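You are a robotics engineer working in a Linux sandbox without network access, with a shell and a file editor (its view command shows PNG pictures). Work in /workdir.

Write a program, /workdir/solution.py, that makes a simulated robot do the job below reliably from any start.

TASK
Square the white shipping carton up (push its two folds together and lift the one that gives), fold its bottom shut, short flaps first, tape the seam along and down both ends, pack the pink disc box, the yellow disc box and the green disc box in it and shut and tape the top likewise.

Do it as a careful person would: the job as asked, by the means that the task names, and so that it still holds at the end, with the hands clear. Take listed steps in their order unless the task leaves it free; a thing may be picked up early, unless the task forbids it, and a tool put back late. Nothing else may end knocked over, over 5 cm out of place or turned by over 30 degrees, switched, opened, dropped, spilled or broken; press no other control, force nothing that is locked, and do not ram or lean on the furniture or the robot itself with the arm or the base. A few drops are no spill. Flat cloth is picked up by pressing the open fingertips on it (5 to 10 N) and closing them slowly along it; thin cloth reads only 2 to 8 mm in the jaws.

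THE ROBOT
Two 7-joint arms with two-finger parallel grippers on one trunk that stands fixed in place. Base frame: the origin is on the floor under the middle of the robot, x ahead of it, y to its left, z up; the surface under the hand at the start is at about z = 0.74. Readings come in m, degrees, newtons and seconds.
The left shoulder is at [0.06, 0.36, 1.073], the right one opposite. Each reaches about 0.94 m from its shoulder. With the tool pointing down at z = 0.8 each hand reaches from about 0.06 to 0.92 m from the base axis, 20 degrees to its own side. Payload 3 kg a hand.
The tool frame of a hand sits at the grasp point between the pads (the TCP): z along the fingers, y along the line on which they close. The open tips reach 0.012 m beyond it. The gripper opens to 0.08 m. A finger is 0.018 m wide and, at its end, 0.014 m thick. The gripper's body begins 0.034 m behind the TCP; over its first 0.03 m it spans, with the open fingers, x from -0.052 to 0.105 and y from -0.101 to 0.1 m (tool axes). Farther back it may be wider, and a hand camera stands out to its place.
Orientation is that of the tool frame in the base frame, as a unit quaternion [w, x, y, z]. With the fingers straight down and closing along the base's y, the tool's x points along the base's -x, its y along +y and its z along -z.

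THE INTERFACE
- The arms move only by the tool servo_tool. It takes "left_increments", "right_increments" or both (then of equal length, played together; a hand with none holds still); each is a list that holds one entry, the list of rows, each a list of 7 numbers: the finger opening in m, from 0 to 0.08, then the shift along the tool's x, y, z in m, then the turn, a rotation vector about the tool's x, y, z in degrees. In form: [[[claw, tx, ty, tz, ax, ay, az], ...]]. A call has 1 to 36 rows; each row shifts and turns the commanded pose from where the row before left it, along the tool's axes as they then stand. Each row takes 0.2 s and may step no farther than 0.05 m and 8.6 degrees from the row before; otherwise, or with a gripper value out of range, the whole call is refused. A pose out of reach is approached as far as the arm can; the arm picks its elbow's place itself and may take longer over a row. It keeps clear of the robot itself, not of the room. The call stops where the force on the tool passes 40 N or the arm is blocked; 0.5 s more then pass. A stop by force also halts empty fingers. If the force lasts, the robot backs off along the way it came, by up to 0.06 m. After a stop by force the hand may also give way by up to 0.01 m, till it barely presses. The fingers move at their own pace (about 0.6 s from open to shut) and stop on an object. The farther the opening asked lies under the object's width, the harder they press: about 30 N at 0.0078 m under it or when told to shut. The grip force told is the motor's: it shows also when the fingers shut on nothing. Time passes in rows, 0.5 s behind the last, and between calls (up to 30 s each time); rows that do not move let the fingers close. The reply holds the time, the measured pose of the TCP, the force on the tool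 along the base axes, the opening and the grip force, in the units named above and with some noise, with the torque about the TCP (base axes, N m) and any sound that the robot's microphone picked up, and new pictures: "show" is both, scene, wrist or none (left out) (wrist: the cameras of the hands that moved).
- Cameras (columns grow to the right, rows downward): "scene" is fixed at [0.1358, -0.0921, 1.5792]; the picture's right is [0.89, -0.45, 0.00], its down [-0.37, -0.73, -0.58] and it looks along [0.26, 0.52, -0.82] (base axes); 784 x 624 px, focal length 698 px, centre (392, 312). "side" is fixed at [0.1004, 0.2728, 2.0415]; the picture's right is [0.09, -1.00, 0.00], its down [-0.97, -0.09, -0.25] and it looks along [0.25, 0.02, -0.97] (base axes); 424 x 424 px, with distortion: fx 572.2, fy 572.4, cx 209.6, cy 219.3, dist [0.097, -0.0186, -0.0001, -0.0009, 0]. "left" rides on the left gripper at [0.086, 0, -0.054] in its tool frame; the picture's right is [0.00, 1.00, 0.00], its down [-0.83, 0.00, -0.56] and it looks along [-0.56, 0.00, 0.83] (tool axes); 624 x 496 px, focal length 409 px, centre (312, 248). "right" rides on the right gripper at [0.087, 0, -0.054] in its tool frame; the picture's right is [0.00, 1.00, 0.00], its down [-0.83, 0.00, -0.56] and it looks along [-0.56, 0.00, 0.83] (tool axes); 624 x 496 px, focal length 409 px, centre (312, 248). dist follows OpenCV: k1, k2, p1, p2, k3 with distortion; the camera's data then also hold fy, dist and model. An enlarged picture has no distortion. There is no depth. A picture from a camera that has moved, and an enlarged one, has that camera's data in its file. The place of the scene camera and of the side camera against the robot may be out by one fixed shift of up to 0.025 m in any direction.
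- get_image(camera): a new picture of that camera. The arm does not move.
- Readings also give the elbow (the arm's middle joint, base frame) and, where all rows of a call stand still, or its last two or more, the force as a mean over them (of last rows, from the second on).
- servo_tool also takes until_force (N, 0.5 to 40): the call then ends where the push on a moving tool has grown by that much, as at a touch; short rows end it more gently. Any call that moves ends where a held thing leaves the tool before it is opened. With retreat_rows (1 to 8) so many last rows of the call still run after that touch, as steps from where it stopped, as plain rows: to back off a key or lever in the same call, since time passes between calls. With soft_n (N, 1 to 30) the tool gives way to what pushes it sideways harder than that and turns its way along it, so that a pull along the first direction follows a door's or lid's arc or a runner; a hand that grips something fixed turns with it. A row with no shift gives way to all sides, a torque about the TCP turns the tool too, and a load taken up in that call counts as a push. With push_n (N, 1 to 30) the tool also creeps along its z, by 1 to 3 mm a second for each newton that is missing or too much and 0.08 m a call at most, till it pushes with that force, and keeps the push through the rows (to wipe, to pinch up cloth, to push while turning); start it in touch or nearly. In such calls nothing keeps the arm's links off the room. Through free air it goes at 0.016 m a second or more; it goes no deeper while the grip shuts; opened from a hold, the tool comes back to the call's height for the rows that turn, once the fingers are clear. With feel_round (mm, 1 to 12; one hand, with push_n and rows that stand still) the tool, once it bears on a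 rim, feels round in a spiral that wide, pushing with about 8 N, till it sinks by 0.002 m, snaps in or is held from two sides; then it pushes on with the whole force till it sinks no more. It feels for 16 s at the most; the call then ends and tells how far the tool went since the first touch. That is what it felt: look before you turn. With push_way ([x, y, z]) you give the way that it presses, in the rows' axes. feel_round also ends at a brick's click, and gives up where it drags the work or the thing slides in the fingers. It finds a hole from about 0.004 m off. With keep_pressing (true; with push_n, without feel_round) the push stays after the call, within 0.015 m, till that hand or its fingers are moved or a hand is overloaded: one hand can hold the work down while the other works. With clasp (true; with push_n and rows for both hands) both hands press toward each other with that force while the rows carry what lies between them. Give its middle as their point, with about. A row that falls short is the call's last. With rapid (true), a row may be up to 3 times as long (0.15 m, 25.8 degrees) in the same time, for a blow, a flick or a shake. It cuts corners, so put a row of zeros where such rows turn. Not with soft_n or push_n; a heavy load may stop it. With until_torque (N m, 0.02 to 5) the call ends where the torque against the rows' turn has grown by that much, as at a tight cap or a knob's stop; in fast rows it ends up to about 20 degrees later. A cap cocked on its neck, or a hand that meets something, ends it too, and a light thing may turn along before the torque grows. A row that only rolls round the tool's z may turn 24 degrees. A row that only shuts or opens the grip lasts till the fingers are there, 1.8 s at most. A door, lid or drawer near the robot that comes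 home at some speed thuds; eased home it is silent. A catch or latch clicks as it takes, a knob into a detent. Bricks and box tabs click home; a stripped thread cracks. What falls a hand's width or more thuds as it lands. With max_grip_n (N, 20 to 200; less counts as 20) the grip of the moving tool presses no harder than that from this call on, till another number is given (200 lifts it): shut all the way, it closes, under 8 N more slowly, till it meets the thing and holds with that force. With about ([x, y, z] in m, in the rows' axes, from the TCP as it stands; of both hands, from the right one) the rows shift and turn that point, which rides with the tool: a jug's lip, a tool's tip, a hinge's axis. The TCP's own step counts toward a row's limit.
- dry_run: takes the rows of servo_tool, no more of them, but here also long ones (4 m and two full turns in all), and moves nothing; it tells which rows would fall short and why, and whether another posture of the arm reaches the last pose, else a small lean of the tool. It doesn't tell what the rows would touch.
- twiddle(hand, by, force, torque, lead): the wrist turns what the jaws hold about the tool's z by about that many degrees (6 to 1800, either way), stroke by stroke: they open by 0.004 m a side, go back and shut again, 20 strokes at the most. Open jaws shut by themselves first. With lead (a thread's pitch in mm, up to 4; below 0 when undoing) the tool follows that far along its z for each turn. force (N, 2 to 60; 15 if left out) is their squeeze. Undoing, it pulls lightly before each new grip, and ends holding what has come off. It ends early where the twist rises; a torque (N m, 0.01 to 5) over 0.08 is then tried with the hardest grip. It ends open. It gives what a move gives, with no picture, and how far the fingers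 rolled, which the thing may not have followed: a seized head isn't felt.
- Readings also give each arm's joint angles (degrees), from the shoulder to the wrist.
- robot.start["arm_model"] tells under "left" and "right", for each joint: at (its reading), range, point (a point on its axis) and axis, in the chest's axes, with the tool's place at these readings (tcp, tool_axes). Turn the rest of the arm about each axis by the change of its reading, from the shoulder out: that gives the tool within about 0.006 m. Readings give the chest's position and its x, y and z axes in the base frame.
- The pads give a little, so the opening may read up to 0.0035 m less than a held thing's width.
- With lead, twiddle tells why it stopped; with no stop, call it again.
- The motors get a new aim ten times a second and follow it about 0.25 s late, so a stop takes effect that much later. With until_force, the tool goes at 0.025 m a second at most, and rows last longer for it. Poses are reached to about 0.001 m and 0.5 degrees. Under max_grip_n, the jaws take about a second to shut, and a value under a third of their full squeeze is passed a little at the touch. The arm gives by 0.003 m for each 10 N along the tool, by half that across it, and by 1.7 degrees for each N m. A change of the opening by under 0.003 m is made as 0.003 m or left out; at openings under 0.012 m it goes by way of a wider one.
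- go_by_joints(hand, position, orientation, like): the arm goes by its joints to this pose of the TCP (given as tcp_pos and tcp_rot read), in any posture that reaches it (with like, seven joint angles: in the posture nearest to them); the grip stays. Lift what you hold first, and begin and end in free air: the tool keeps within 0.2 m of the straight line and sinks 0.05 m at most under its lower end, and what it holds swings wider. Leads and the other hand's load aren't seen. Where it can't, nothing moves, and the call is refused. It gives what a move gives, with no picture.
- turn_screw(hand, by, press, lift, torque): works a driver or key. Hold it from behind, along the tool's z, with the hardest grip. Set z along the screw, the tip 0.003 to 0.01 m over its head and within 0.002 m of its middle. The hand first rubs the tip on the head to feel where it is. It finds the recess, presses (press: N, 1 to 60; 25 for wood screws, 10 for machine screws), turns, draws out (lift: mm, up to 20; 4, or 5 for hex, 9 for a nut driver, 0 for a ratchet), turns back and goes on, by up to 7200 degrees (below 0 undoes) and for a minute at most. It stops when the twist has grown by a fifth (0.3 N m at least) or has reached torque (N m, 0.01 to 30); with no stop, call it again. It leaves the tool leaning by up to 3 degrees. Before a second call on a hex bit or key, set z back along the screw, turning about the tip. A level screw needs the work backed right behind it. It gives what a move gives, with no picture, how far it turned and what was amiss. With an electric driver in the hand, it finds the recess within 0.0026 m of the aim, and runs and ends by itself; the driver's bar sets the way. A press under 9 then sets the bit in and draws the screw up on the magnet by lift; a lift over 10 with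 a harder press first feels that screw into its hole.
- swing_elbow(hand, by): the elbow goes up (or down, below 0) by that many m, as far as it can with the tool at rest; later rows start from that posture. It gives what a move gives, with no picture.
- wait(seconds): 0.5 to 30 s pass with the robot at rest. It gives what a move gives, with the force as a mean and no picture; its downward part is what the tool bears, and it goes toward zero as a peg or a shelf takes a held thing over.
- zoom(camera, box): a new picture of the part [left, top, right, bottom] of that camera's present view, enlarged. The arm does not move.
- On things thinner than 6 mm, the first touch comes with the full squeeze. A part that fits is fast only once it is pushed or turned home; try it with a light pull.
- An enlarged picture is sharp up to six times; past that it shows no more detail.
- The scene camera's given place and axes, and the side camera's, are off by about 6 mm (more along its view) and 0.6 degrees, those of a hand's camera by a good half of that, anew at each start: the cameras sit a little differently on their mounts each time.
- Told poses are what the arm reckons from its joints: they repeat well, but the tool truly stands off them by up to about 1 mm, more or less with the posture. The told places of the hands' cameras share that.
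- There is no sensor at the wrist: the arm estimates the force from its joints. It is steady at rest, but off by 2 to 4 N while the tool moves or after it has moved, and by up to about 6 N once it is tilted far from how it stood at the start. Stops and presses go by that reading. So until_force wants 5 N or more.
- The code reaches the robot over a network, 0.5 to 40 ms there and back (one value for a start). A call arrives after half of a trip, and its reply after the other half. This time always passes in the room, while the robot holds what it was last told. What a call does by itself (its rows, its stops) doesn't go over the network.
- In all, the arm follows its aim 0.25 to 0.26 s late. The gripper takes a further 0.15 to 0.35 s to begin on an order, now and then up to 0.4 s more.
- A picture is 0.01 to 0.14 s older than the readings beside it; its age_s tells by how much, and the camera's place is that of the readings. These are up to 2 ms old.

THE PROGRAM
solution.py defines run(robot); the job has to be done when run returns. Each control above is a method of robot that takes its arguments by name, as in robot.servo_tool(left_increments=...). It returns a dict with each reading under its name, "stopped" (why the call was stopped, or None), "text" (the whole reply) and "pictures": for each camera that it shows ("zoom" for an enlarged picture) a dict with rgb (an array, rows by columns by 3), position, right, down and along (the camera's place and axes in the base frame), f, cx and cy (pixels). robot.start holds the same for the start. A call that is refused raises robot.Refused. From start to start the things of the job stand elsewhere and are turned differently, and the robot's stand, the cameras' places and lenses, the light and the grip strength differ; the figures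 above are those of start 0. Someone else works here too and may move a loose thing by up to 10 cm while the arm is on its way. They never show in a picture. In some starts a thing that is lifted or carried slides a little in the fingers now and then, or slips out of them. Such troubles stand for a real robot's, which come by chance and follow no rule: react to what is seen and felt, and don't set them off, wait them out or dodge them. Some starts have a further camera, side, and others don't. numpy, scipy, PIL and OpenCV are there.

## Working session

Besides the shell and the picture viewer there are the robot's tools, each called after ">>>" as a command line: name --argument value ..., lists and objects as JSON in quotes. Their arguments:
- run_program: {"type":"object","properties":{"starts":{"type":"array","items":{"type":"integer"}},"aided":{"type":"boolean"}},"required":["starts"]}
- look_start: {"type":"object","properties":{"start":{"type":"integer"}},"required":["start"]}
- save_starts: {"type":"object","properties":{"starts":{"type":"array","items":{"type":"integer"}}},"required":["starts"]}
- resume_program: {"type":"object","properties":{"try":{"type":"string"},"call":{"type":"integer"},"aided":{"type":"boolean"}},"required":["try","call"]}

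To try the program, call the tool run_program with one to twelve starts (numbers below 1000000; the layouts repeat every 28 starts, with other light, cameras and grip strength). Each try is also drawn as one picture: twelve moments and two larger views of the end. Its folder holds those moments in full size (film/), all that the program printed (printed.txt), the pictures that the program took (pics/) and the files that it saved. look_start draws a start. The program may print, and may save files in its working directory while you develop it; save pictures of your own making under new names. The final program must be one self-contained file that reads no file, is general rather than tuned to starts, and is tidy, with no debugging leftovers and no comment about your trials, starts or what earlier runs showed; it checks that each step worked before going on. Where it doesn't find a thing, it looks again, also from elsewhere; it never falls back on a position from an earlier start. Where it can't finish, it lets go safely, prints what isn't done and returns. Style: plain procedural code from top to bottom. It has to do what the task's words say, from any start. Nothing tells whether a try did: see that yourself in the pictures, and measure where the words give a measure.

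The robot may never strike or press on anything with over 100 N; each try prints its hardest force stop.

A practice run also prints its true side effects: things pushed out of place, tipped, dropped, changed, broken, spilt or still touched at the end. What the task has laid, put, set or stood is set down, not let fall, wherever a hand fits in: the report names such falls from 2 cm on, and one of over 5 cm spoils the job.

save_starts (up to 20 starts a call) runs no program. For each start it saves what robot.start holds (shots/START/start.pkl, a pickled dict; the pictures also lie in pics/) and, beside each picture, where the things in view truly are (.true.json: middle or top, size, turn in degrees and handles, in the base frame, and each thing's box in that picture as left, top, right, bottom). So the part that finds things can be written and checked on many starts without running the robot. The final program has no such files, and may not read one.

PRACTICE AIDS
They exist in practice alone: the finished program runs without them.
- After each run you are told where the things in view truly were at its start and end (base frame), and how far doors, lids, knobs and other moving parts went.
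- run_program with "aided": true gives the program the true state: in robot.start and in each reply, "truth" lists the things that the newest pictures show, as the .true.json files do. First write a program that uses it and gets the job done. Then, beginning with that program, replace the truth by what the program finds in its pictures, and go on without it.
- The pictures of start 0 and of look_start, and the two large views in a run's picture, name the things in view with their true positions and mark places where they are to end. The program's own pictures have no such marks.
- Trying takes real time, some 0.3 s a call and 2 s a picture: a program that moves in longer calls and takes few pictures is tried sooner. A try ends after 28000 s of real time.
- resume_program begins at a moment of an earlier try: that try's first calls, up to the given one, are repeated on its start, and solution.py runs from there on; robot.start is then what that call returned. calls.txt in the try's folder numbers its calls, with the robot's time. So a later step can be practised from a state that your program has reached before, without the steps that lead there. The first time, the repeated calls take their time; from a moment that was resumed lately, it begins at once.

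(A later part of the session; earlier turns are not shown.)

```bash
cd /workdir; cat src/see.py; cat src/dev.py src/x1.py; cat b.sh rep.sh fin.sh
```

```text
# ---------------------------------------------------------------- pictures

WOOD = np.array([0.14, 0.23])
# Each paint: the middle of its log(red / green) and log(green / blue), and how far they stray.
PAINTS = {'wood': (0.14, 0.23, 0.06, 0.09), 'white': (-0.01, -0.02, 0.07, 0.08), 'pink': (0.27, 0.01, 0.09, 0.09),
          'yellow': (0.11, 0.5, 0.08, 0.12), 'green': (-0.26, 0.2, 0.11, 0.08), 'orange': (0.38, 0.64, 0.13, 0.22),
          'red': (0.85, 0.05, 0.35, 0.16)}


def prepare(camera, picture):
    """A view: the camera's data, and the picture as two hues and a lightness.
    A camera's colour cast is the one under which its first picture shows the most white together with the most wood."""
    logs = np.log(cv2.GaussianBlur(picture['rgb'].astype(np.float32), (0, 0), 0.7) + 8)
    tone = np.dstack([logs[..., 0] - logs[..., 1], logs[..., 1] - logs[..., 2], logs.mean(2) - np.percentile(logs.mean(2), 70)])
    if camera not in S['casts']:
        hues, bins = tone[tone[..., 2] > -0.4][:, :2], np.linspace(-0.255, 0.255, 52)
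        white, wood = (cv2.GaussianBlur(np.histogram2d(*(hues - paint).T, bins)[0], (0, 0), 2) for paint in (0, WOOD))
        S['casts'][camera] = np.array(np.unravel_index((wood * np.sqrt(white)).argmax(), wood.shape)) * 0.01 - 0.25
    tone[..., :2] -= S['casts'][camera]
    if camera in HANDS:
        tone[378:] = np.nan
    told = np.array(picture['position']), np.column_stack([picture[k] for k in ('right', 'down', 'along')])
    return mounted(dict(camera=camera, told=told, f=picture['f'], centre=np.array([picture['cx'], picture['cy']]) - 0.5,
                        tone=tone), S['mounts'])


def mounted(view, mounts):
    """The view as it truly stands, given how far each hand's camera is shifted and turned on its mount."""
    mount = mounts[HANDS.index(view['camera'])] if view['camera'] in HANDS else np.zeros(6)
    origin, axes = view['told']
    return dict(view, origin=origin + axes @ mount[:3], axes=axes @ Rotation.from_rotvec(mount[3:], degrees=True).as_matrix())


def project(view, points):
    seen = (points - view['origin']) @ view['axes']
    return view['centre'] + view['f'] * seen[..., :2] / np.maximum(seen[..., 2:], 1e-3)


def lookup(image, pixels):
    """The image's values at the pixels, nan outside it."""
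    flat = pixels.reshape(-1, 2).astype(np.float32)
    padded = np.pad(flat, ((0, -len(flat) % 1024), (0, 0))).reshape(-1, 1024, 2)
    values = cv2.remap(image, padded, None, cv2.INTER_LINEAR, borderValue=(np.nan,) * 3)
    return values.reshape(padded.size // 2, -1)[:len(flat)].reshape(pixels.shape[:-1] + image.shape[2:])


def likeness(tone, paint):
    a, b, da, db = PAINTS[paint]
    return 1 / (1 + (((tone[..., 0] - a) / da) ** 2 + ((tone[..., 1] - b) / db) ** 2) ** 2)


def find_table(views):
    """The table's near corner at the wall and its direction, from the largest patch of wood in view. None if there is too little."""
    x, y = np.meshgrid(np.arange(0.1, 1.15, 0.005), np.arange(-0.8, 0.8, 0.005), indexing='ij')
    cells = np.dstack([x, y, np.full_like(x, TABLE)])
    tones = [lookup(view['tone'], project(view, cells)) for view in views]
    wood = np.any([(likeness(tone, 'wood') > 0.4) & (tone[..., 2] > -0.8) for tone in tones], 0)
    wood = cv2.morphologyEx(np.uint8(wood), cv2.MORPH_OPEN, np.ones((9, 9)))
    patches = cv2.connectedComponents(cv2.dilate(wood, np.ones((15, 15))))[1] * wood
    cells = cells[patches == np.bincount(patches[wood > 0], minlength=2)[1:].argmax() + 1]
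    if len(cells) < 2000:
        return None
    found = []
    for yaw in np.arange(-60, 60.1, 0.5):
        ahead, left = cells @ heading(yaw), cells @ heading(yaw + 90)
        near, far_left = np.percentile(ahead, 0.3), np.percentile(left, 99.7)
        snug = np.exp((near - ahead) / 0.03).sum() + np.exp((left - far_left) / 0.03).sum()
        found.append((snug * (near > 0 and far_left > 0.3), *(near * heading(yaw) + far_left * heading(yaw + 90))[:2], yaw))
    return np.array(max(found)[1:])


# ---------------------------------------------------------------- shapes: painted flat faces, in a thing's own axes

LENGTH, WIDTH, DEPTH, FLAP = 0.1015, 0.0715, 0.1, 0.07
BOX, LYING_BOX = np.array([0.038, 0.016, 0.038]), np.array([0.038, 0.038, 0.016])
HUB = np.array([0.0375, 0.0095, 0.0525])
COLOURS = ('pink', 'yellow', 'green')
BOXES = {form + colour: half for colour in COLOURS for form, half in (('', BOX), ('lying ', LYING_BOX))}


def panel(paint, middle, a, b):
    return paint, middle + np.array([a + b, b - a, -a - b, a - b])


def block(paint, middle, half):
    x, y, z = np.diag(half)
    return [panel(paint, middle + c, a, b) for c, a, b in ((z, x, y), (x, y, z), (-x, y, z), (y, x, z), (-y, x, z))]


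def disc(paint, middle, radius):
    return paint, middle + radius * np.array([heading(a) for a in range(0, 360, 20)])


def box_shape(name):
    return lambda: block(name.split()[-1], BOXES[name][2] * Z, BOXES[name])


def gun_shape():
    """The handle, the tape roll and its hub. The gun's x points from the handle to the roller."""
    return block('red', np.array([-0.087, -0.018, 0.0285]), (0.065, 0.0095, 0.016)) + [
        disc('orange', HUB, 0.0545), disc('red', HUB + 0.001 * Z, 0.037)]


def leaflet_shape():
    up = 0.1485 * (cos(63) * X + sin(63) * Z)
    return [panel('white', up, up, 0.21 * Y)]


def table_shape():
    """The table's top, from its near corner at the wall."""
    return [panel('wood', np.array([0.75, -0.75, 0]), 0.75 * X, 0.75 * Y)]


def flat_shape():
    """The flat carton's upper layer: the short wall on the left, the long one on the right, and their flaps."""
    return [panel('white', np.array([x, y, z]), deep * X, (half - 0.003 * (x != 0)) * Y)
            for y, z, half in ((0.1003, 0.0086, 0.07), (-0.07, 0.0115, 0.1003))
            for x, deep in ((-0.085, 0.035), (0, 0.05), (0.085, 0.035))]


def carton_shape(lying, shut):
    """The opened carton, standing or lying with its mouth toward -x, its other end shut or not.
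    Its pose goes on with its skew and with how far the mouth's flaps are folded in: the short ones, then the long ones."""
    def shape(skew, *angles):
        if lying:
            mouth, long, wide = -X, rot(X, -skew) @ Z, Y
            rim = LENGTH * long[2] * Z + DEPTH / 2 * mouth
        else:
            mouth, long, wide = Z, X, heading(90 - skew)
            rim = (DEPTH + (0.001 if shut else FLAP)) * Z
        faces = [panel('white', rim - DEPTH * mouth, LENGTH * long, WIDTH * wide)] * shut
        walls = [(k * LENGTH * long, WIDTH * wide, 0.0035) for k in (1, -1)] + [(k * WIDTH * wide, LENGTH * long, 0) for k in (1, -1)]
        for (out, side, drop), angle in zip(walls, angles):
            inward, narrow = -unit(out - unit(side) * (out @ unit(side))), side - 0.0042 * unit(side)
            flap = FLAP / 2 * (cos(angle) * mouth + sin(angle) * inward)
            faces += [panel('white', rim + out - (DEPTH + drop) / 2 * mouth, (DEPTH - drop) / 2 * mouth, side),
                      panel('white', rim + out - drop * mouth + flap, flap, narrow)]
            faces += [panel('white', rim + out - (DEPTH + FLAP / 2) * mouth, FLAP / 2 * mouth, narrow)] * (not shut)
        return faces
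    return shape


def placed(points, pose):
    """Points of a thing in the base frame; its pose is x, y and its turn."""
    return points @ rot(Z, pose[2]).T + (pose[0], pose[1], TABLE)


def faces_at(shape, pose):
    return [(paint, placed(corners, pose)) for paint, corners in shape(*pose[3:])]


def hidden(view, points, faces):
    rays, covered = points - view['origin'], np.zeros(len(points), bool)
    for _, corners in faces:
        sides = np.roll(corners, -1, 0) - corners
        normal = np.cross(sides[0], sides[1])
        share = (corners[0] - view['origin']) @ normal / (rays @ normal + 1e-15)
        inward = np.cross(normal, sides)
        covered |= (share < 0.999) & ((view['origin'] + share[:, None] * rays) @ inward.T > (corners * inward).sum(1)).all(1)
    return covered


# ---------------------------------------------------------------- fitting shapes to views

def edge_marks(faces):
    """Marks along all edges: the two corners that each lies between, how far along, and its face."""
    marks, first = [], 0
    for k, (_, corners) in enumerate(faces):
        for i, side in enumerate(np.roll(corners, -1, 0) - corners):
            count = int(np.ceil(np.linalg.norm(side) / 0.009))
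            marks += [(first + i, first + (i + 1) % len(corners), (j + 0.5) / count, k) for j in range(count)]
        first += len(corners)
    return [np.array(column) for column in zip(*marks)]


def mark_points(faces, marks):
    corners = np.vstack([corners for _, corners in faces])
    sides = corners[marks[1]] - corners[marks[0]]
    return corners[marks[0]] + marks[2][:, None] * sides, sides


def match_edges(view, faces, marks, reach):
    """For the marks in view: their numbers, their outward normals, the best edge within so many pixels, and how clear it is."""
    points, sides = mark_points(faces, marks)
    inner = np.array([corners.mean(0) for _, corners in faces])[marks[3]] - points
    inner = points + 0.003 * inner / np.linalg.norm(inner, axis=1, keepdims=True)
    pixels = project(view, points)
    tangents = project(view, points + 0.01 * sides) - pixels
    tangents /= np.linalg.norm(tangents, axis=1, keepdims=True) + 1e-9
    normals = tangents[:, ::-1] * (1, -1)
    normals *= np.where(((pixels - project(view, inner)) * normals).sum(1, keepdims=True) < 0, -1, 1)
    steps = np.arange(-reach - 4, reach + 3)
    lines = pixels[:, None] + steps[:, None] * normals[:, None]
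    tone = np.mean([lookup(view['tone'], lines + k * tangents[:, None]) for k in (-1.5, 0, 1.5)], 0)
    seen = np.flatnonzero(~np.isnan(tone).any((1, 2)) & ~hidden(view, inner, faces))
    tone = tone[seen]
    slope = np.linalg.norm((tone[:, 4:] - tone[:, 2:-2]) * (1.3, 1.3, 1), axis=2)
    before, here, after = slope[:, :-2], slope[:, 1:-1], slope[:, 2:]
    paints = np.array([paint for paint, _ in faces])[marks[3][seen]]
    painted = np.zeros(here.shape)
    for paint in set(paints):
        painted[paints == paint] = likeness(tone[paints == paint, 1:2 * reach + 2], paint)
    clear = here ** 2 / (here ** 2 + 0.08 ** 2) * (0.2 + 0.8 * painted) * (here >= before) * (here >= after)
    best = (np.arange(len(seen)), (clear * np.exp(-(steps[4:-2] / (reach + 1)) ** 2)).argmax(1))
    shift = best[1] - reach + np.clip((after - before)[best] / (2 * (2 * here - before - after)[best] + 1e-6), -0.5, 0.5)
    return seen, normals[seen], pixels[seen] + shift[:, None] * normals[seen], clear[best]


def agreement(views, shape, pose, reach=2):
    """A score for how well the shape's edges in view lie on edges, and the share of them that do."""
    faces = faces_at(shape, pose)
    clear = np.concatenate([match_edges(view, faces, edge_marks(faces), reach)[3] for view in views])
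    return (clear - 0.35).sum(), clear.sum() / max(len(clear), 30)


def pull_onto_edges(state, spread, prior, sights, reaches):
    """Changes the state till shapes' edges lie on those in the views. sights(state) lists views, each with a shape's faces.
    The state is taken to be within the spread of the prior, or of where it stands if there is none."""
    marks = [edge_marks(faces) for _, faces in sights(state)]
    for reach in reaches:
        matches = [match_edges(view, faces, mark, reach) for (view, faces), mark in zip(sights(state), marks)]
        weights = np.concatenate([match[3] for match in matches]) / 8

        def misses(at):
            return np.concatenate([((project(view, mark_points(faces, mark)[0][seen]) - pixels) * normals).sum(1)
                                   for (view, faces), mark, (seen, normals, pixels, _) in zip(sights(at), marks, matches)])

        miss, change = misses(state), np.zeros(len(state))
        J = np.column_stack([(misses(state + step / 50) - miss) * 50 for step in np.diag(spread)])
        for width in (reach, reach * 0.7, reach * 0.5, reach * 0.4):
            weighted = J.T * weights / (1 + ((miss + J @ change) / width) ** 2) ** 2
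            change = -np.linalg.solve(weighted @ J + np.eye(len(state)), weighted @ miss + np.nan_to_num((state - prior) / spread))
        state = state + change * spread
    return state


def refine(views, shape, pose, reaches=(14, 9, 6, 4, 3)):
    spread = np.array([0.02, 0.02, 10, 2, 4, 4, 4, 4][:len(pose)])
    return pull_onto_edges(np.array(pose, float), spread, np.r_[[np.nan] * 3, pose[3:]],
                           lambda at: [(view, faces) for faces in [faces_at(shape, at)] for view in views], reaches)


def calibrate(views, things):
    """Finds the mounts of the hands' cameras under which all views agree on the things, each a shape and its pose."""
    def sights(state):
        shapes = [faces_at(shape, pose) for (shape, _), pose in zip(things, state[12:].reshape(-1, 3))]
        return [(view, faces) for view in [mounted(view, state[:12].reshape(2, 6)) for view in views] for faces in shapes]

    state = np.concatenate([*S['mounts'], *(pose for _, pose in things)])
    spread = np.array(([0.002] * 3 + [0.22] * 3) * 2 + [0.02, 0.02, 10] * len(things))
    state = pull_onto_edges(state, spread, np.r_[np.zeros(12), state[12:] * np.nan], sights, (10, 8, 6, 4, 3, 3))
    S['mounts'] = state[:12].reshape(2, 6)
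    return state[12:].reshape(-1, 3)


def spots_on(faces):
    return [(paint, corners.mean(0) + share * (corner - corners.mean(0)))
            for paint, corners in faces for corner in corners[::len(corners) // 4] for share in (0.45, 0.85)]


def search(views, spots, places, turns, count=5):
    """The places and turns, well apart, at which a thing's spots (paint, point) show their paints best."""
    scores = np.zeros((len(turns), len(places)))
    for view, paint in [(view, paint) for view in views for paint in {paint for paint, _ in spots}]:
        shows = cv2.GaussianBlur(likeness(view['tone'], paint) * (view['tone'][..., 2] > -1.5), (0, 0), 1.5) - 0.3
        points = np.array([point for name, point in spots if name == paint])
        for k, turn in enumerate(turns):
            scores[k] += np.nansum(lookup(shows, project(view, places[:, None] + points @ rot(Z, turn).T)), 1)
    poses = []
    for _ in range(count):
        k, i = np.unravel_index(scores.argmax(), scores.shape)
        poses.append([*places[i, :2], turns[k]])
        scores[np.ix_(np.abs(wrap(turns - turns[k])) < 25, np.linalg.norm(places - places[i], axis=1) < 0.035)] = -np.inf
    return poses


def best_fit(views, shape, poses):
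    """The best of the poses once refined, after nudges that get it off any wrong edges."""
    def best(tries):
        return max((refine(views, shape, at) for at in tries), key=lambda at: agreement(views, shape, at))

    pose = best(poses)
    nudges = [np.r_[0.014 * heading(pose[2] + a)[:2], 0] for a in (0, 90, 180, 270)] + [(0, 0, a) for a in (-9, 0, 9)]
    return best([np.r_[pose[:3] + nudge, pose[3:]] for nudge in nudges])


def fit_flaps(views, shape, pose, flaps):
    """Tries each of these flaps at all its angles."""
    for k in flaps:
        tries = [np.r_[pose[:k], angle, pose[k + 1:]] for angle in np.r_[pose[k], -80:91:6]]
        pose = max(tries, key=lambda at: agreement(views, shape, at, 3)[0] - 3 * (at[k] != pose[k]))
    return refine(views, shape, pose, (6, 4, 3))


def table_places(step, near=0.0, far=0.62):
    a, b = np.meshgrid(np.arange(near, far, step), np.arange(0, 1.0, step))
    return S['corner'] + a.reshape(-1, 1) * S['inward'] - b.reshape(-1, 1) * np.cross(Z, S['inward'])


def wood_at(xs, ys):
    return [('wood', np.array([x, y, 0])) for x in xs for y in ys]


SHAPES = {name: box_shape(name) for name in BOXES}
SHAPES.update({'tape gun': gun_shape, 'leaflet': leaflet_shape, 'flat carton': flat_shape,
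               'lying sleeve': carton_shape(True, False), 'standing sleeve': carton_shape(False, False),
               'lying carton': carton_shape(True, True), 'standing carton': carton_shape(False, True)})
THINGS = COLOURS + ('tape gun', 'leaflet', 'flat carton')
SPOTS = {name: spots_on(SHAPES[name]()) for name in BOXES}
SPOTS['leaflet'] = [('white', np.array([z / 2, y, z])) for z in (0.015, 0.06) for y in np.linspace(-0.19, 0.19, 7)] \
    + wood_at([-0.02], np.linspace(-0.2, 0.2, 7)) + wood_at([0.01], [-0.235, 0.235])
SPOTS['flat carton'] = spots_on(flat_shape()) + 2 * wood_at([-0.14, 0.14], [-0.15, -0.05, 0.05, 0.15]) \
    + 2 * wood_at([-0.1, 0, 0.1], [-0.19, 0.19])
SPOTS['tape gun'] = spots_on(gun_shape()[::6]) + [('orange', HUB + 0.046 * heading(a)) for a in range(0, 360, 45)]


def spot(name, guess, views):
    """The pose at which the views show a thing best, its score and the share of its edges that they show there.
    The opened carton, being as white as the leaflet, is only looked for near the guess."""
    shape, places, turns = SHAPES[name], table_places(0.013), np.arange(0, 180 if name in BOXES else 360, 10)
    if name == 'leaflet':
        places, turns = table_places(0.013, 0.3, 0.65), azimuth(S['inward']) + np.arange(-30, 31, 5)
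    if name in SPOTS:
        poses = search(views, SPOTS[name], places, turns, 6)
    else:
        places = places[(np.linalg.norm(places[:, :2] - guess[:2], axis=1) < 0.14) & (room(places[:, None], ['leaflet']) > 0.07)]
        poses = search(views, spots_on(shape(*guess[3:])), places, guess[2] + np.arange(-40, 41, 10), 6)
        poses = [np.r_[pose, guess[3:]] for pose in poses]
    pose = best_fit(views, shape, poses + [guess] * (guess is not None))
    return (pose,) + agreement(views, shape, pose)


import pickle, time, builtins
_LOG = open('log.txt', 'w')
def print(*a):
    t = ' '.join(str(x) for x in a)
    if t.startswith(('Trouble', 'It has not', 'Cannot', 'The hands stay')): t = 'SNAG ' + t
    if t.startswith('Not done'): t = 'FAILED ' + t[10:].split(';')[0]
    if t.startswith('The carton is packed'): t = 'DONE t=%.0f' % S['reply']['time_s']
    _LOG.write(t + '\n'); _LOG.flush()
def I(v): return ','.join('%d' % round(x) for x in v)
KNOWN = ('time_s', 'left_', 'right_', 'chest', 'left joints allow', 'right joints allow', 'stops so far', 'hardest press', 'force stops')
def trace(hands, rows):
    r = S['reply']; S['calls'] = S.get('calls', 0) + 1
    if 'wall' in S:
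        gap = (S['wall'][1] - arm_balls('left', joints('left')[None])[0] @ S['wall'][0] - BALL_RADII)[LINKS:WRIST].min()
        if 'left' in hands and (gap < 0.025 or S.get('qlog')): print('     ?? t=%.1f wall gap %d q=%s p=%s' % (r['time_s'], gap * 1e3, I(joints('left')), I(measured('left')[0] * 1e3)))
    for h in hands:
        if h in S.get('before', {}) and not r['stopped'] and not S.get('offline'):
            q, (p, R) = S['before'][h][0][None], S['before'][h][1]
            for row in rows[h + '_increments'][0]:
                p, R = p + R @ row[1:4], R @ Rotation.from_rotvec(row[4:], degrees=True).as_matrix()
                q = arm_solve(h, q, p, R, 2)[0]
            if np.abs(q[0] - joints(h)).max() > 15: print('     ?? t=%.1f %s drift from %s to %s not %s' % (r['time_s'], h, I(S['before'][h][0]), I(joints(h)), I(q[0])))
    for l in r['text'].split('\n'):
        if l and not l.startswith(KNOWN) and not (l.startswith('heard') and 'rip' in l) and 'as much as was asked' not in l: print('     !! t=%.1f' % r['time_s'], l[:130])
def trace_plan(hand, rank, byj, track):
    off = np.abs(track[0] - joints(hand)).max()
    if S.get('plans', 1) and (rank > 1.5 or off > 10 or S.get('plans') == 2 and rank > 0.6): print('   reach', hand, 'rank %.1f' % rank, 'J' if byj else 's', I(track[0]), '->', I(track[-1]), '| now ' + I(joints(hand)) if off > 10 else '')
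def note(tag, *hands, q=False):
    r = S['reply']; s = '[%s] t=%.1f' % (tag, r['time_s'])
    for h in hands:
        s += ' | %s p=%s e=%s F=%s' % (h[0].upper(), I(measured(h)[0] * 1000), I((measured(h)[0] - S[h][0]) * 1000), I(force(h)))
        if S[h][2] < 0.005: s += ' g=%.1f' % (jaws(h) * 1000)
        if q: s += ' q=%s' % I(joints(h))
    print(s)
def save(name, pic):
    cv2.imwrite(name + '.png', pic['rgb'][:, :, ::-1]); pickle.dump(pic, open(name + '.pkl', 'wb'))
def truth(r):
    T = {}
    for t in r.get('truth') or []:
        n = t['name'].replace('white shipping carton', 'C').strip()
        if n == 'disc box': T.setdefault('boxes', []).append(t)
        else: T[n] = t
    return T
def brief(T):
    s = ''
    for k, t in T.items():
        if k != 'boxes' and 'now' in t and abs(t['now']) > 1.5 and k not in ('C back wall',) and not (k == 'C left wall' and 'C right wall' in T): s += ' %s=%.0f' % (''.join(w[0] for w in k.split()[1:]), t['now'])
    for k in S.get('watch', ('C',)):
        for t in (T.get(k, []) if k == 'boxes' else [T[k]] if k in T else []):
            s += ' | %s %s yaw %d tilt %s' % (k[:3], I(np.array(t.get('centre', t.get('top'))) * 1000), t.get('yaw'), t.get('tilt'))
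    return s
def snap(tag='', cam='side', keep=True):
    r = S['robot'].get_image(camera=cam); T = truth(r); S['n'] = S.get('n', 0) + 1
    if keep: save('s%02d_%s' % (S['n'], tag), r['pictures'][cam])
    print('   <%s>' % tag + brief(T))
    return T
def zoomP(cam, P, half, tag):
    c = S.setdefault('cams', {}).get(cam) or S['robot'].get_image(camera=cam)['pictures'][cam]; S['cams'][cam] = c
    d = np.array(P) - c['position']; u = c['cx'] + c['f'] * (d @ c['right']) / (d @ c['along']); v = c['cy'] + c['f'] * (d @ c['down']) / (d @ c['along'])
    r = S['robot'].zoom(camera=cam, box=[max(0, int(u - half)), max(0, int(v - half)), int(u + half), int(v + half)]); S['n'] = S.get('n', 0) + 1
    save('s%02d_%s' % (S['n'], tag), r['pictures']['zoom'])
def resume(robot, start=22):
    s0 = pickle.load(open('/workdir/shots/%d/start.pkl' % start, 'rb'))
    for k in ('arm_model', 'chest position'): robot.start.setdefault(k, s0[k])
    begin(robot)
    for h in HANDS:
        if robot.start[h + '_finger_force'] > 10: S[h] = S[h][:2] + (0.0,)
def true_pose(name, T, guess):
    if name in BOXES and T.get('boxes'):
        b = min(T['boxes'], key=lambda b: np.linalg.norm(np.array(b['centre'][:2]) - guess[:2])); return np.r_[b['centre'][:2], b['yaw']]
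    if name == 'tape gun' and 'red tape gun' in T: return np.r_[T['red tape gun']['centre'][:2], T['red tape gun']['yaw']]
    if name == 'flat carton' and 'C' in T: c = T['C']; return np.r_[(np.array(c['centre']) + 0.07 * heading(c['yaw']))[:2], c['yaw'] + 90]
    if name.split()[-1] in ('carton', 'sleeve') and 'C' in T and 'C back wall' in T:
        a, b = np.array(T['C']['centre']), np.array(T['C back wall']['centre']); return np.r_[(a + b)[:2] / 2, T['C']['yaw'] if abs(a[2] - b[2]) < .01 and T['C'].get('tilt', 0) % 180 < 45 or 1 else 0]
def judge(name, pose, share, tag='see'):
    T = S.get('T', {}); t = true_pose(name, T, pose); K = np.r_[1e3, 1e3, np.ones(len(pose) - 2)]
    if not S.get('mute'): print('  %s %s %s q%.2f' % (tag, ''.join(w[:4] for w in name.split()), I(pose * K), share), '' if t is None else 'err ' + I(np.r_[(pose[:2] - t[:2]) * 1e3, wrap(pose[2] - t[2], 90)]))
class Spy:
    """keeps the truth and pictures of the newest looks"""
    def __init__(s, robot): s.r = robot; s.last = None
    def __getattr__(s, k):
        f = getattr(s.r, k)
        if k in ('start', 'Refused'): return f
        def g(**a):
            if k == 'servo_tool': S['before'] = {h: (joints(h), measured(h)) for h in HANDS}
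            r = f(**a); S['ncalls'] = S.get('ncalls', 0) + 1
            if k == 'get_image':
                if s.last != k: S['T'] = {}; S['g'] = S.get('g', 0) + 1; S['pics'] = {}
                t = truth(r); t['boxes'] = S['T'].get('boxes', []) + t.get('boxes', []); S['T'].update(t); S['pics'].update(r['pictures'])
                if not S.get('offline'): pickle.dump((S['pics'], S['T'], {k: S.get(k) for k in KEEP}), open('g%02d.pkl' % S['g'], 'wb'))
            s.last = k
            return r
        return g
KEEP = ('at', 'mounts', 'casts', 'inward', 'corner', 'wall', 'work', 'form', 'held', 'lead')
def mark(words):
    k = S['k'] = S['k'] + 1
    if k > LAST: return False
    print('== %d %s t=%.0f call=%d g=%d cpu=%.0f' % (k, words, S['reply']['time_s'], S.get('ncalls', 0), S.get('g', 0), time.process_time()))
    if not S.get('offline'): pickle.dump({n: v for n, v in S.items() if n not in ('robot', 'reply', 'pics', 'gaps', 'cams', 'views')}, open('state%02d.pkl' % k, 'wb'))
    return True
def trouble():
    if 'log' in S: print(S.pop('log'))
    snap('snag', 'scene'); note('snag', 'left', 'right', q=True)
def gun_check():
    if not S.get('guncheck'): return
    t = truth(S['robot'].get_image(camera='right')).get('red tape gun')
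    if t: print('   gun: tcp in gun axes', np.round((measured('right')[0] - t['centre']) @ rot(Z, t['yaw']) * 1e3 + (0, 0, 29), 1), 'tilt', t['tilt'], 'yaw off', round(wrap(azimuth(-S['right'][1][:, 0]) - t['yaw']), 1), 'grip', S['reply']['right_finger_force'], 'told', np.round((S['right'][0] - placed(0 * Z, S['at']['tape gun'])) @ rot(Z, S['at']['tape gun'][2]) * 1e3, 1))
S['guncheck'] = 1


def RESUMING(robot, to_do):
    S['k'] = -1
    if RESUME:
        folder, first = RESUME
        S.update(pickle.load(open('/workdir/runs/%s/state%02d.pkl' % (folder, first), 'rb'))); take_reply(robot.start)
        for h in HANDS:
            if np.linalg.norm(measured(h)[0] - S[h][0]) > 0.005: sync(h)
        del to_do[:first]; S['k'] = first - 1
    S['robot'] = Spy(robot)
def CRASHED():
    import traceback; print('SNAG', traceback.format_exc())
_begin = begin
def begin(robot):
    if RESUME:
        s0 = pickle.load(open('/workdir/shots/0/start.pkl', 'rb'))
        for k in ('arm_model', 'chest position'): robot.start.setdefault(k, s0[k])
    _begin(robot)
#!/bin/bash
# b.sh [folder step] [last]: builds solution.py, for a fresh or a resumed run
if [ -n "$2" ]; then echo "RESUME=('$1',$2); LAST=${3:-99}" > src/_r.py; grep "^== $2 " runs/$1/log.txt; else echo "RESUME=None; LAST=${1:-99}" > src/_r.py; fi
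./mk.sh src/see.py src/paths.py src/room.py src/find.py src/job.py src/_r.py src/x1.py
#!/bin/bash
# rep.sh [run number]: the troubles in each try of the newest (or that) run
N=${1:-$(ls runs | tail -1 | cut -c1-3)}
for d in $(ls -dv runs/${N}_*); do echo "## $d: $(grep -E '^(DONE|FAILED)' $d/log.txt) $(grep '^==' $d/log.txt | tail -1 | cut -d' ' -f2) $(grep -E '^   (work|flat) ' $d/log.txt | awk '{printf "%s %s %s ", $1,$2,$3}')"; grep -E "SNAG|!!|\?\?|shift|snag\]" $d/log.txt | grep -v "heard: snap" | sed -e 's/Trouble while trying to //; s/(the readings are from after the stop)//; s/the force on the tool passed its limit at//; s/out of reach, approached as far as the arm can//; s/; the command.*//' | awk '!s[$0]++' | cut -c1-${2:-190} | head -${3:-6}; done; date
#!/bin/bash
# builds the final, self-contained solution.py
cat src/head.py src/core.py src/see.py src/paths.py src/room.py src/find.py src/job.py | grep -v '  # dev$' > solution.py; python3 -m py_compile solution.py && cp solution.py v/final.py
```

```bash
cd /workdir; cut -c1-260 runs/096_start58/log.txt | tail -75
```

```text
  see stancart 554,101,0,0,2,-1,-59,-57 q0.72 err 1,1,0
     truth  ftf=-60 btf=-58 | C 553,172,791 yaw 0 tilt 90
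     inside [0.19, 0.23]
== 12 pack the yellow box t=759 call=329 g=43 cpu=84
  see yell 477,361,31 q0.74 err 1,0,0
  again yell 476,360,31 q0.81 err 0,-1,0
  again yell 475,359,31 q0.76 err -1,-2,0
  again stancart 554,102,1,-1,1,-1,-57,-58 q0.61 err 1,2,1
[in] t=796.5 | L p=590,72,822 e=0,0,0 F=-1,0,1 g=31.4
  see stancart 555,99,0,0,2,-1,-59,-57 q0.67 err 1,0,0
     truth  btf=-58 ftf=-60 | C 553,170,791 yaw 0 tilt 90
     inside [0.12, 0.12]
== 13 pack the green box t=807 call=354 g=48 cpu=87
  see gree 737,426,119 q0.73 err 0,1,0
  again gree 736,426,119 q0.87 err -1,1,0
  again gree 735,427,119 q0.88 err -2,2,0
  again stancart 555,100,0,0,2,-1,-59,-58 q0.63 err 2,2,0
[in] t=846.7 | L p=518,127,819 e=0,0,0 F=0,-2,0 g=31.4
  see stancart 553,100,0,0,2,-1,-60,-57 q0.65 err 1,1,0
     truth  btf=-58 ftf=-60 | C 553,171,791 yaw 0 tilt 90
     inside [0.08, 0.17]
== 14 fold the short top flaps t=859 call=378 g=53 cpu=90
  again stancart 552,100,0,0,2,0,-57,-57 q0.59 err 0,0,0
[shorts] t=880.4 | L p=606,110,850 e=1,0,3 F=1,1,3 g=0.0 | R p=503,91,850 e=1,1,3 F=-2,2,1 g=0.0
  see stancart 553,100,1,0,60,60,-59,-57 q0.74 err 0,2,0
     flaps 0,60,59,-59,-57
     truth  btf=-58 ftf=-60 ltf=59 rtf=60 lw=90 | C 551,170,791 yaw 1 tilt 90
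== 15 fold the long top flaps t=913 call=396 g=55 cpu=94
  again stancart 553,98,1,0,59,60,-55,-54 q0.86 err 0,0,0
[A] t=941.3 | L p=552,138,848 e=0,0,1 F=1,0,3 | R p=552,70,860 e=-1,2,2 F=-2,4,4
[longs] t=958.0 | L p=552,130,858 e=0,-2,3 F=-1,-5,8 | R p=554,68,857 e=0,0,3 F=-1,3,4
  see stancart 555,89,1,-1,86,79,44,46 q0.69 err -1,0,0
     flaps 0,87,79,44,46
     truth  btf=46 ftf=44 ltf=86 rtf=86 lw=90 | C 554,160,791 yaw 1 tilt 90
== 16 tape the top t=989 call=419 g=57 cpu=97
  see tapegun 663,-156,30 q0.86 
   reach right rank 1.6 s 15,16,2,91,-3,84,-12 -> 14,18,4,97,-4,77,-12 
   reach left rank 1.9 J 11,-10,21,125,4,64,31 -> 2,24,14,126,63,37,-128 
  again stancart 556,88,1,-1,86,79,43,47 q0.85 err 1,-1,0
  again tapegun 662,-155,30 q0.90 err -1,1,0
   gun: tcp in gun axes [-33.  -17.   32.4] tilt 1 yaw off 0.6 grip 21.4 told [-28.  -18.5  52. ]
     !! t=1029.7 stopped in row 34 (right hand): the held thing left the tool; the commanded pose is now the measured one
SNAG Trouble while trying to tape the top: a move was stopped: stopped in row 34 (right hand): the held thing left the tool; the commanded pose is now the measured one.
   <snag> ltf=90 btf=88 ftf=88 lbf=90 bbf=90 rtf=90 fbf=90 rbf=90 rw=90 | C 555,163,791 yaw 0 tilt 90
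[snag] t=1029.7 | L p=480,86,857 e=1,-1,6 F=0,2,5 q=12,15,20,137,-10,29,42 | R p=685,-83,1077 e=0,0,0 F=-2,1,1 g=0.0 q=-7,33,16,101,95,90,41
     !! t=1032.3 stopped in row 1 (right hand): the held thing left the tool; the commanded pose is now the measured one
  see stancart 555,90,1,0,87,79,44,46 q0.70 err 0,0,1
     truth  btf=46 ftf=44 ltf=86 rtf=86 | C 554,162,791 yaw 0 tilt 90
     tape [0.0, 0.0]
SNAG It has not worked to tape the top.
  see tapegun 810,-239,101 q0.92 
SNAG Trouble while trying to tape the top: the arms have no postures for the next move.
   <snag> btf=46 ftf=44 ltf=86 rtf=86 | C 554,162,791 yaw 0 tilt 90
[snag] t=1049.8 | L p=434,268,1210 e=-1,-1,-1 F=1,-2,-2 q=14,-34,-1,131,2,79,-43 | R p=488,-76,1220 e=0,0,0 F=-1,1,-2 q=8,-10,23,107,4,81,-40
  see stancart 555,90,1,0,87,78,44,46 q0.68 err 0,0,1
     truth  btf=46 ftf=44 ltf=86 rtf=86 lw=90 | C 554,162,791 yaw 0 tilt 90
     tape [0.0, 0.0]
SNAG It has not worked to tape the top.
  see tapegun 810,-240,100 q0.93 
SNAG Trouble while trying to tape the top: the arms have no postures for the next move.
   <snag> btf=46 ftf=44 ltf=86 rtf=86 lw=90 | C 554,162,791 yaw 0 tilt 90
[snag] t=1067.6 | L p=435,270,1210 e=0,0,0 F=0,0,1 q=14,-33,-1,131,2,79,-42 | R p=434,-68,1210 e=0,-1,0 F=0,1,-1 q=9,-20,24,118,10,77,-25
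  see stancart 555,90,1,-1,87,78,44,46 q0.68 err 0,0,1
     truth  btf=46 ftf=44 ltf=86 rtf=86 lw=90 | C 554,162,791 yaw 0 tilt 90
     tape [0.0, 0.0]
SNAG It has not worked to tape the top.
  see tapegun 831,-215,149 q0.90 
SNAG Trouble while trying to tape the top: the arms have no postures for the next move.
   <snag> btf=46 ftf=44 ltf=86 rtf=86 lw=90 | C 554,162,791 yaw 0 tilt 90
[snag] t=1084.5 | L p=434,269,1210 e=0,0,0 F=-1,-2,0 q=14,-33,-2,131,2,80,-42 | R p=434,-67,1211 e=0,0,0 F=-1,1,-1 q=9,-20,24,118,10,77,-25
  see stancart 555,90,1,0,86,78,44,46 q0.68 err 0,0,1
     truth  btf=46 ftf=44 ltf=86 rtf=86 lw=90 | C 554,162,791 yaw 0 tilt 90
     tape [0.0, 0.0]
SNAG It has not worked to tape the top.
FAILED tape the top
```

```bash
cd /workdir; cut -c1-230 runs/096_start81/log.txt | tail -42; grep -n "^== \|SNAG\|!!" runs/096_start58/log.txt | cut -c1-170 | head -40
```

```text
     truth  fbf=90 bbf=90 rbf=90 rw=87 lbf=90 | C 637,-220,860 yaw 174 tilt 90
     tape [1.0, 1.0]
     tape [1.0, 1.0]
     tape [0.8]
SNAG It has not worked to tape the bottom.
  see tapegun 151,-631,182 q0.55 
SNAG Trouble while trying to tape the bottom: the arms have no postures for the next move.
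   <snag> lbf=90 fbf=90 bbf=90 rbf=90 rw=87 | C 637,-220,860 yaw 174 tilt 90
[snag] t=557.8 | L p=458,6,1281 e=0,1,-1 F=1,-1,1 q=-3,-14,37,103,14,79,-28 | R p=814,-312,1148 e=0,0,0 F=0,-2,0 q=0,39,7,52,-6,84,-168
  see stanslee 624,-292,-6,3,90,90,70,70 q0.55 err -2,-1,0
     truth  fbf=90 bbf=90 rbf=90 rw=87 lbf=90 | C 637,-220,860 yaw 174 tilt 90
     tape [1.0, 1.0]
     tape [1.0, 1.0]
     tape [0.8]
SNAG It has not worked to tape the bottom.
  see tapegun 149,-621,178 q0.56 
SNAG Trouble while trying to tape the bottom: the arms have no postures for the next move.
   <snag> lbf=90 fbf=90 bbf=90 rbf=90 rw=87 | C 637,-220,860 yaw 174 tilt 90
[snag] t=584.6 | L p=459,5,1282 e=1,0,0 F=1,-2,2 q=-8,-14,41,102,15,80,-29 | R p=814,-312,1148 e=0,1,0 F=-1,-1,-2 q=0,38,8,53,-6,83,-168
  see stanslee 623,-292,-6,3,90,90,72,70 q0.55 err -3,-1,0
     truth  bbf=90 fbf=90 rbf=90 rw=87 lbf=90 | C 637,-220,860 yaw 174 tilt 90
     tape [1.0, 1.0]
     tape [1.0, 1.0]
     tape [0.87]
== 7 put the tape gun back t=612 call=240 g=27 cpu=135
  see tapegun 151,-631,182 q0.57 
SNAG Trouble while trying to put the tape gun back: the right arm has no posture for the next move.
   <snag> lbf=90 fbf=90 bbf=90 rbf=90 rw=87 | C 637,-220,860 yaw 174 tilt 90
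[snag] t=614.5 | L p=458,6,1281 e=0,0,-1 F=1,-1,2 q=-9,-15,42,102,16,79,-30 | R p=814,-313,1148 e=0,0,0 F=0,-2,1 q=-1,39,8,52,-6,83,-168
  see tapegun 151,-632,183 q0.50 
SNAG Trouble while trying to put the tape gun back: the right arm has no posture for the next move.
   <snag> lbf=90 fbf=90 bbf=90 rbf=90 rw=87 | C 637,-220,860 yaw 174 tilt 90
[snag] t=623.4 | L p=458,6,1283 e=0,0,1 F=0,0,1 q=-9,-15,42,102,15,80,-29 | R p=792,-314,1178 e=0,0,0 F=-1,-2,-1 q=-2,33,9,57,-6,84,-168
  see tapegun 151,-633,183 q0.54 
SNAG Trouble while trying to put the tape gun back: the right arm has no posture for the next move.
   <snag> lbf=90 fbf=90 bbf=90 rbf=90 rw=87 | C 637,-220,860 yaw 174 tilt 90
[snag] t=631.9 | L p=458,5,1282 e=0,-1,0 F=1,-1,2 q=-8,-15,41,102,15,80,-29 | R p=790,-313,1208 e=0,0,0 F=-1,-3,-2 q=-1,36,9,49,-6,90,-168
  see tapegun 151,-633,183 q0.47 
SNAG Trouble while trying to put the tape gun back: the right arm has no posture for the next move.
   <snag> lbf=90 fbf=90 bbf=90 lw=87 rbf=90 | C 637,-220,860 yaw 174 tilt 90
[snag] t=640.9 | L p=459,6,1283 e=1,0,1 F=1,0,2 q=-7,-15,41,102,15,79,-29 | R p=770,-315,1238 e=0,0,0 F=-1,-2,0 q=-3,31,12,51,-8,92,-167
FAILED put the tape gun back
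1:== 0 look the table over t=0 call=0 g=0 cpu=0
9:== 1 bring the flat carton within reach t=6 call=8 g=2 cpu=9
21:== 2 square the carton up t=98 call=41 g=8 cpu=45
25:== 3 stand it bottom up t=189 call=62 g=10 cpu=49
28:     !! t=217.9 right hand out of reach, approached as far as the arm can: row 3 (row 3: the arm is stretched; short by 0.022 m and 0.0 degrees)
31:== 4 fold the short bottom flaps t=225 call=79 g=12 cpu=52
37:== 5 fold the long bottom flaps t=274 call=95 g=14 cpu=56
44:== 6 tape the bottom t=340 call=115 g=16 cpu=60
51:     !! t=484.7 heard: snap
59:== 7 put the tape gun back t=528 call=199 g=21 cpu=66
60:== 8 lay the carton down t=528 call=199 g=21 cpu=66
63:== 9 stand it upright t=582 call=221 g=22 cpu=69
68:== 10 spread the long top flaps t=616 call=239 g=24 cpu=72
73:== 11 pack the pink box t=642 call=253 g=26 cpu=74
77:     !! t=659.2 stopped in row 7 (left hand): the held thing left the tool; the commanded pose is now the measured one
78:SNAG Trouble while trying to pack the pink box: a move was stopped: stopped in row 7 (left hand): the held thing left the tool; the commanded pose is now the measured 
85:SNAG It has not worked to pack the pink box.
89:     !! t=696.5 stopped in row 7 (left hand): the held thing left the tool; the commanded pose is now the measured one
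90:SNAG Trouble while trying to pack the pink box: a move was stopped: stopped in row 7 (left hand): the held thing left the tool; the commanded pose is now the measured 
97:SNAG It has not worked to pack the pink box.
106:== 12 pack the yellow box t=759 call=329 g=43 cpu=84
115:== 13 pack the green box t=807 call=354 g=48 cpu=87
124:== 14 fold the short top flaps t=859 call=378 g=53 cpu=90
130:== 15 fold the long top flaps t=913 call=396 g=55 cpu=94
137:== 16 tape the top t=989 call=419 g=57 cpu=97
144:     !! t=1029.7 stopped in row 34 (right hand): the held thing left the tool; the commanded pose is now the measured one
145:SNAG Trouble while trying to tape the top: a move was stopped: stopped in row 34 (right hand): the held thing left the tool; the commanded pose is now the measured on
148:     !! t=1032.3 stopped in row 1 (right hand): the held thing left the tool; the commanded pose is now the measured one
152:SNAG It has not worked to tape the top.
154:SNAG Trouble while trying to tape the top: the arms have no postures for the next move.
160:SNAG It has not worked to tape the top.
162:SNAG Trouble while trying to tape the top: the arms have no postures for the next move.
168:SNAG It has not worked to tape the top.
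170:SNAG Trouble while trying to tape the top: the arms have no postures for the next move.
176:SNAG It has not worked to tape the top.
```

```bash
cd /workdir; cut -c1-230 runs/096_start70/log.txt | tail -32; cut -c1-230 runs/096_start62/log.txt | head -30
```

```text
  see stanslee 555,129,-6,2,0,0,-2,1 q0.45 err -1,-3,0
     truth  rw=88 | C 566,203,860 yaw 174 tilt 90
== 4 fold the short bottom flaps t=186 call=61 g=8 cpu=52
SNAG Trouble while trying to fold the short bottom flaps: the arms have no postures for the next move.
   <snag> rw=88 | C 566,203,860 yaw 174 tilt 90
[snag] t=185.5 | L p=456,311,1211 e=0,1,1 F=0,-1,0 q=5,-30,0,129,3,79,-56 | R p=421,-24,1212 e=-1,1,1 F=2,1,1 q=6,-18,32,115,10,77,-14
  see stanslee 555,129,-6,2,0,0,-2,1 q0.45 err -1,-3,0
     flaps 2,0,0,-2,1
     truth  rw=88 | C 566,203,860 yaw 174 tilt 90
SNAG It has not worked to fold the short bottom flaps.
SNAG Trouble while trying to fold the short bottom flaps: the arms have no postures for the next move.
   <snag> rw=88 | C 566,203,860 yaw 174 tilt 90
[snag] t=199.1 | L p=456,309,1210 e=0,-1,0 F=1,-1,2 q=6,-30,0,128,4,80,-56 | R p=421,-25,1210 e=0,0,0 F=3,-1,2 q=6,-18,32,116,11,76,-15
  see stanslee 555,129,-6,2,0,0,-2,1 q0.44 err -1,-3,0
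     flaps 2,0,1,-2,1
     truth  rw=88 | C 566,203,860 yaw 174 tilt 90
SNAG It has not worked to fold the short bottom flaps.
SNAG Trouble while trying to fold the short bottom flaps: the arms have no postures for the next move.
   <snag> rw=88 | C 566,203,860 yaw 174 tilt 90
[snag] t=212.4 | L p=456,310,1210 e=0,0,0 F=1,-1,2 q=6,-30,0,129,3,79,-56 | R p=421,-25,1210 e=0,0,0 F=1,0,2 q=6,-18,32,115,10,77,-14
  see stanslee 555,129,-6,2,0,0,-2,1 q0.45 err -1,-3,0
     flaps 2,0,0,-2,1
     truth  rw=88 | C 566,203,860 yaw 174 tilt 90
SNAG It has not worked to fold the short bottom flaps.
SNAG Trouble while trying to fold the short bottom flaps: the arms have no postures for the next move.
   <snag> rw=88 | C 566,203,860 yaw 174 tilt 90
[snag] t=225.6 | L p=456,309,1211 e=0,-1,0 F=2,-1,1 q=6,-30,0,128,3,80,-55 | R p=421,-25,1211 e=0,0,1 F=1,1,2 q=6,-18,31,115,11,76,-15
  see stanslee 555,129,-6,2,0,0,-2,1 q0.44 err -1,-3,0
     flaps 2,0,0,-2,1
     truth  rw=88 | C 566,203,860 yaw 174 tilt 90
SNAG It has not worked to fold the short bottom flaps.
FAILED fold the short bottom flaps
== 0 look the table over t=0 call=0 g=0 cpu=0
     ?? t=1.3 wall gap -247 q=-17,-33,2,147,1,66,-16 p=417,455,1095
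     ?? t=9.7 wall gap -26 q=-43,-48,66,106,46,94,-50 p=379,-58,1211
   reach left rank 2.7 J -70,-87,47,102,80,129,-65 -> -70,-87,47,102,80,129,-65 | now -43,-48,66,106,46,94,-50
   table 349,178,-14
  see pink 543,-691,8 q0.32 err -32,-1119,-42
SNAG Trouble while trying to look the table over: the pink is not found.
   <snag> | C 515,250,741 yaw -8 tilt 0
[snag] t=9.7 | L p=379,-58,1211 e=0,0,1 F=0,-1,1 q=-43,-48,66,106,46,94,-50 | R p=295,-384,1210 e=1,0,0 F=0,0,-2 q=35,-69,-22,145,-19,98,-18
     ?? t=27.8 wall gap -76 q=-44,-46,65,101,44,97,-49 p=379,-57,1241
     ?? t=31.0 wall gap -76 q=-44,-46,65,101,44,97,-49 p=379,-57,1241
     ?? t=34.3 wall gap -20 q=-43,-46,67,105,45,93,-51 p=382,-62,1210
   reach left rank 1.3 J -70,-86,48,101,80,129,-66 -> -70,-86,48,101,80,129,-66 | now -43,-46,67,105,45,93,-51
   table 347,174,-14
  see pink 546,-691,17 q0.20 err -29,-1119,-33
SNAG Trouble while trying to look the table over: the pink is not found.
   <snag> | C 515,250,741 yaw -8 tilt 0
[snag] t=34.3 | L p=382,-62,1210 e=0,0,0 F=0,0,1 q=-43,-46,67,105,45,93,-51 | R p=290,-386,1210 e=0,0,0 F=1,-1,0 q=34,-70,-21,146,-19,98,-17
     ?? t=52.0 wall gap -81 q=-44,-44,66,100,43,96,-49 p=382,-62,1240
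     ?? t=54.4 wall gap -81 q=-44,-44,66,100,43,96,-49 p=382,-62,1240
     ?? t=58.2 wall gap -24 q=-44,-47,67,104,46,93,-50 p=384,-64,1210
   reach left rank 1.7 J -71,-86,48,101,80,129,-66 -> -71,-86,48,101,80,129,-66 | now -44,-47,67,104,46,93,-50
   table 346,172,-13
  see pink 583,-696,81 q0.26 err 8,-1124,31
SNAG Trouble while trying to look the table over: the pink is not found.
   <snag> | C 515,250,741 yaw -8 tilt 0
[snag] t=58.2 | L p=384,-64,1210 e=0,0,0 F=0,1,2 q=-44,-47,67,104,46,93,-50 | R p=293,-389,1211 e=0,0,0 F=2,-1,-1 q=33,-69,-22,145,-19,98,-18
     ?? t=76.1 wall gap -84 q=-45,-45,66,100,44,96,-49 p=383,-64,1240
     ?? t=78.5 wall gap -84 q=-45,-45,66,100,44,96,-49 p=383,-64,1240
     ?? t=82.1 wall gap -23 q=-44,-47,67,104,46,94,-50 p=383,-64,1210
```

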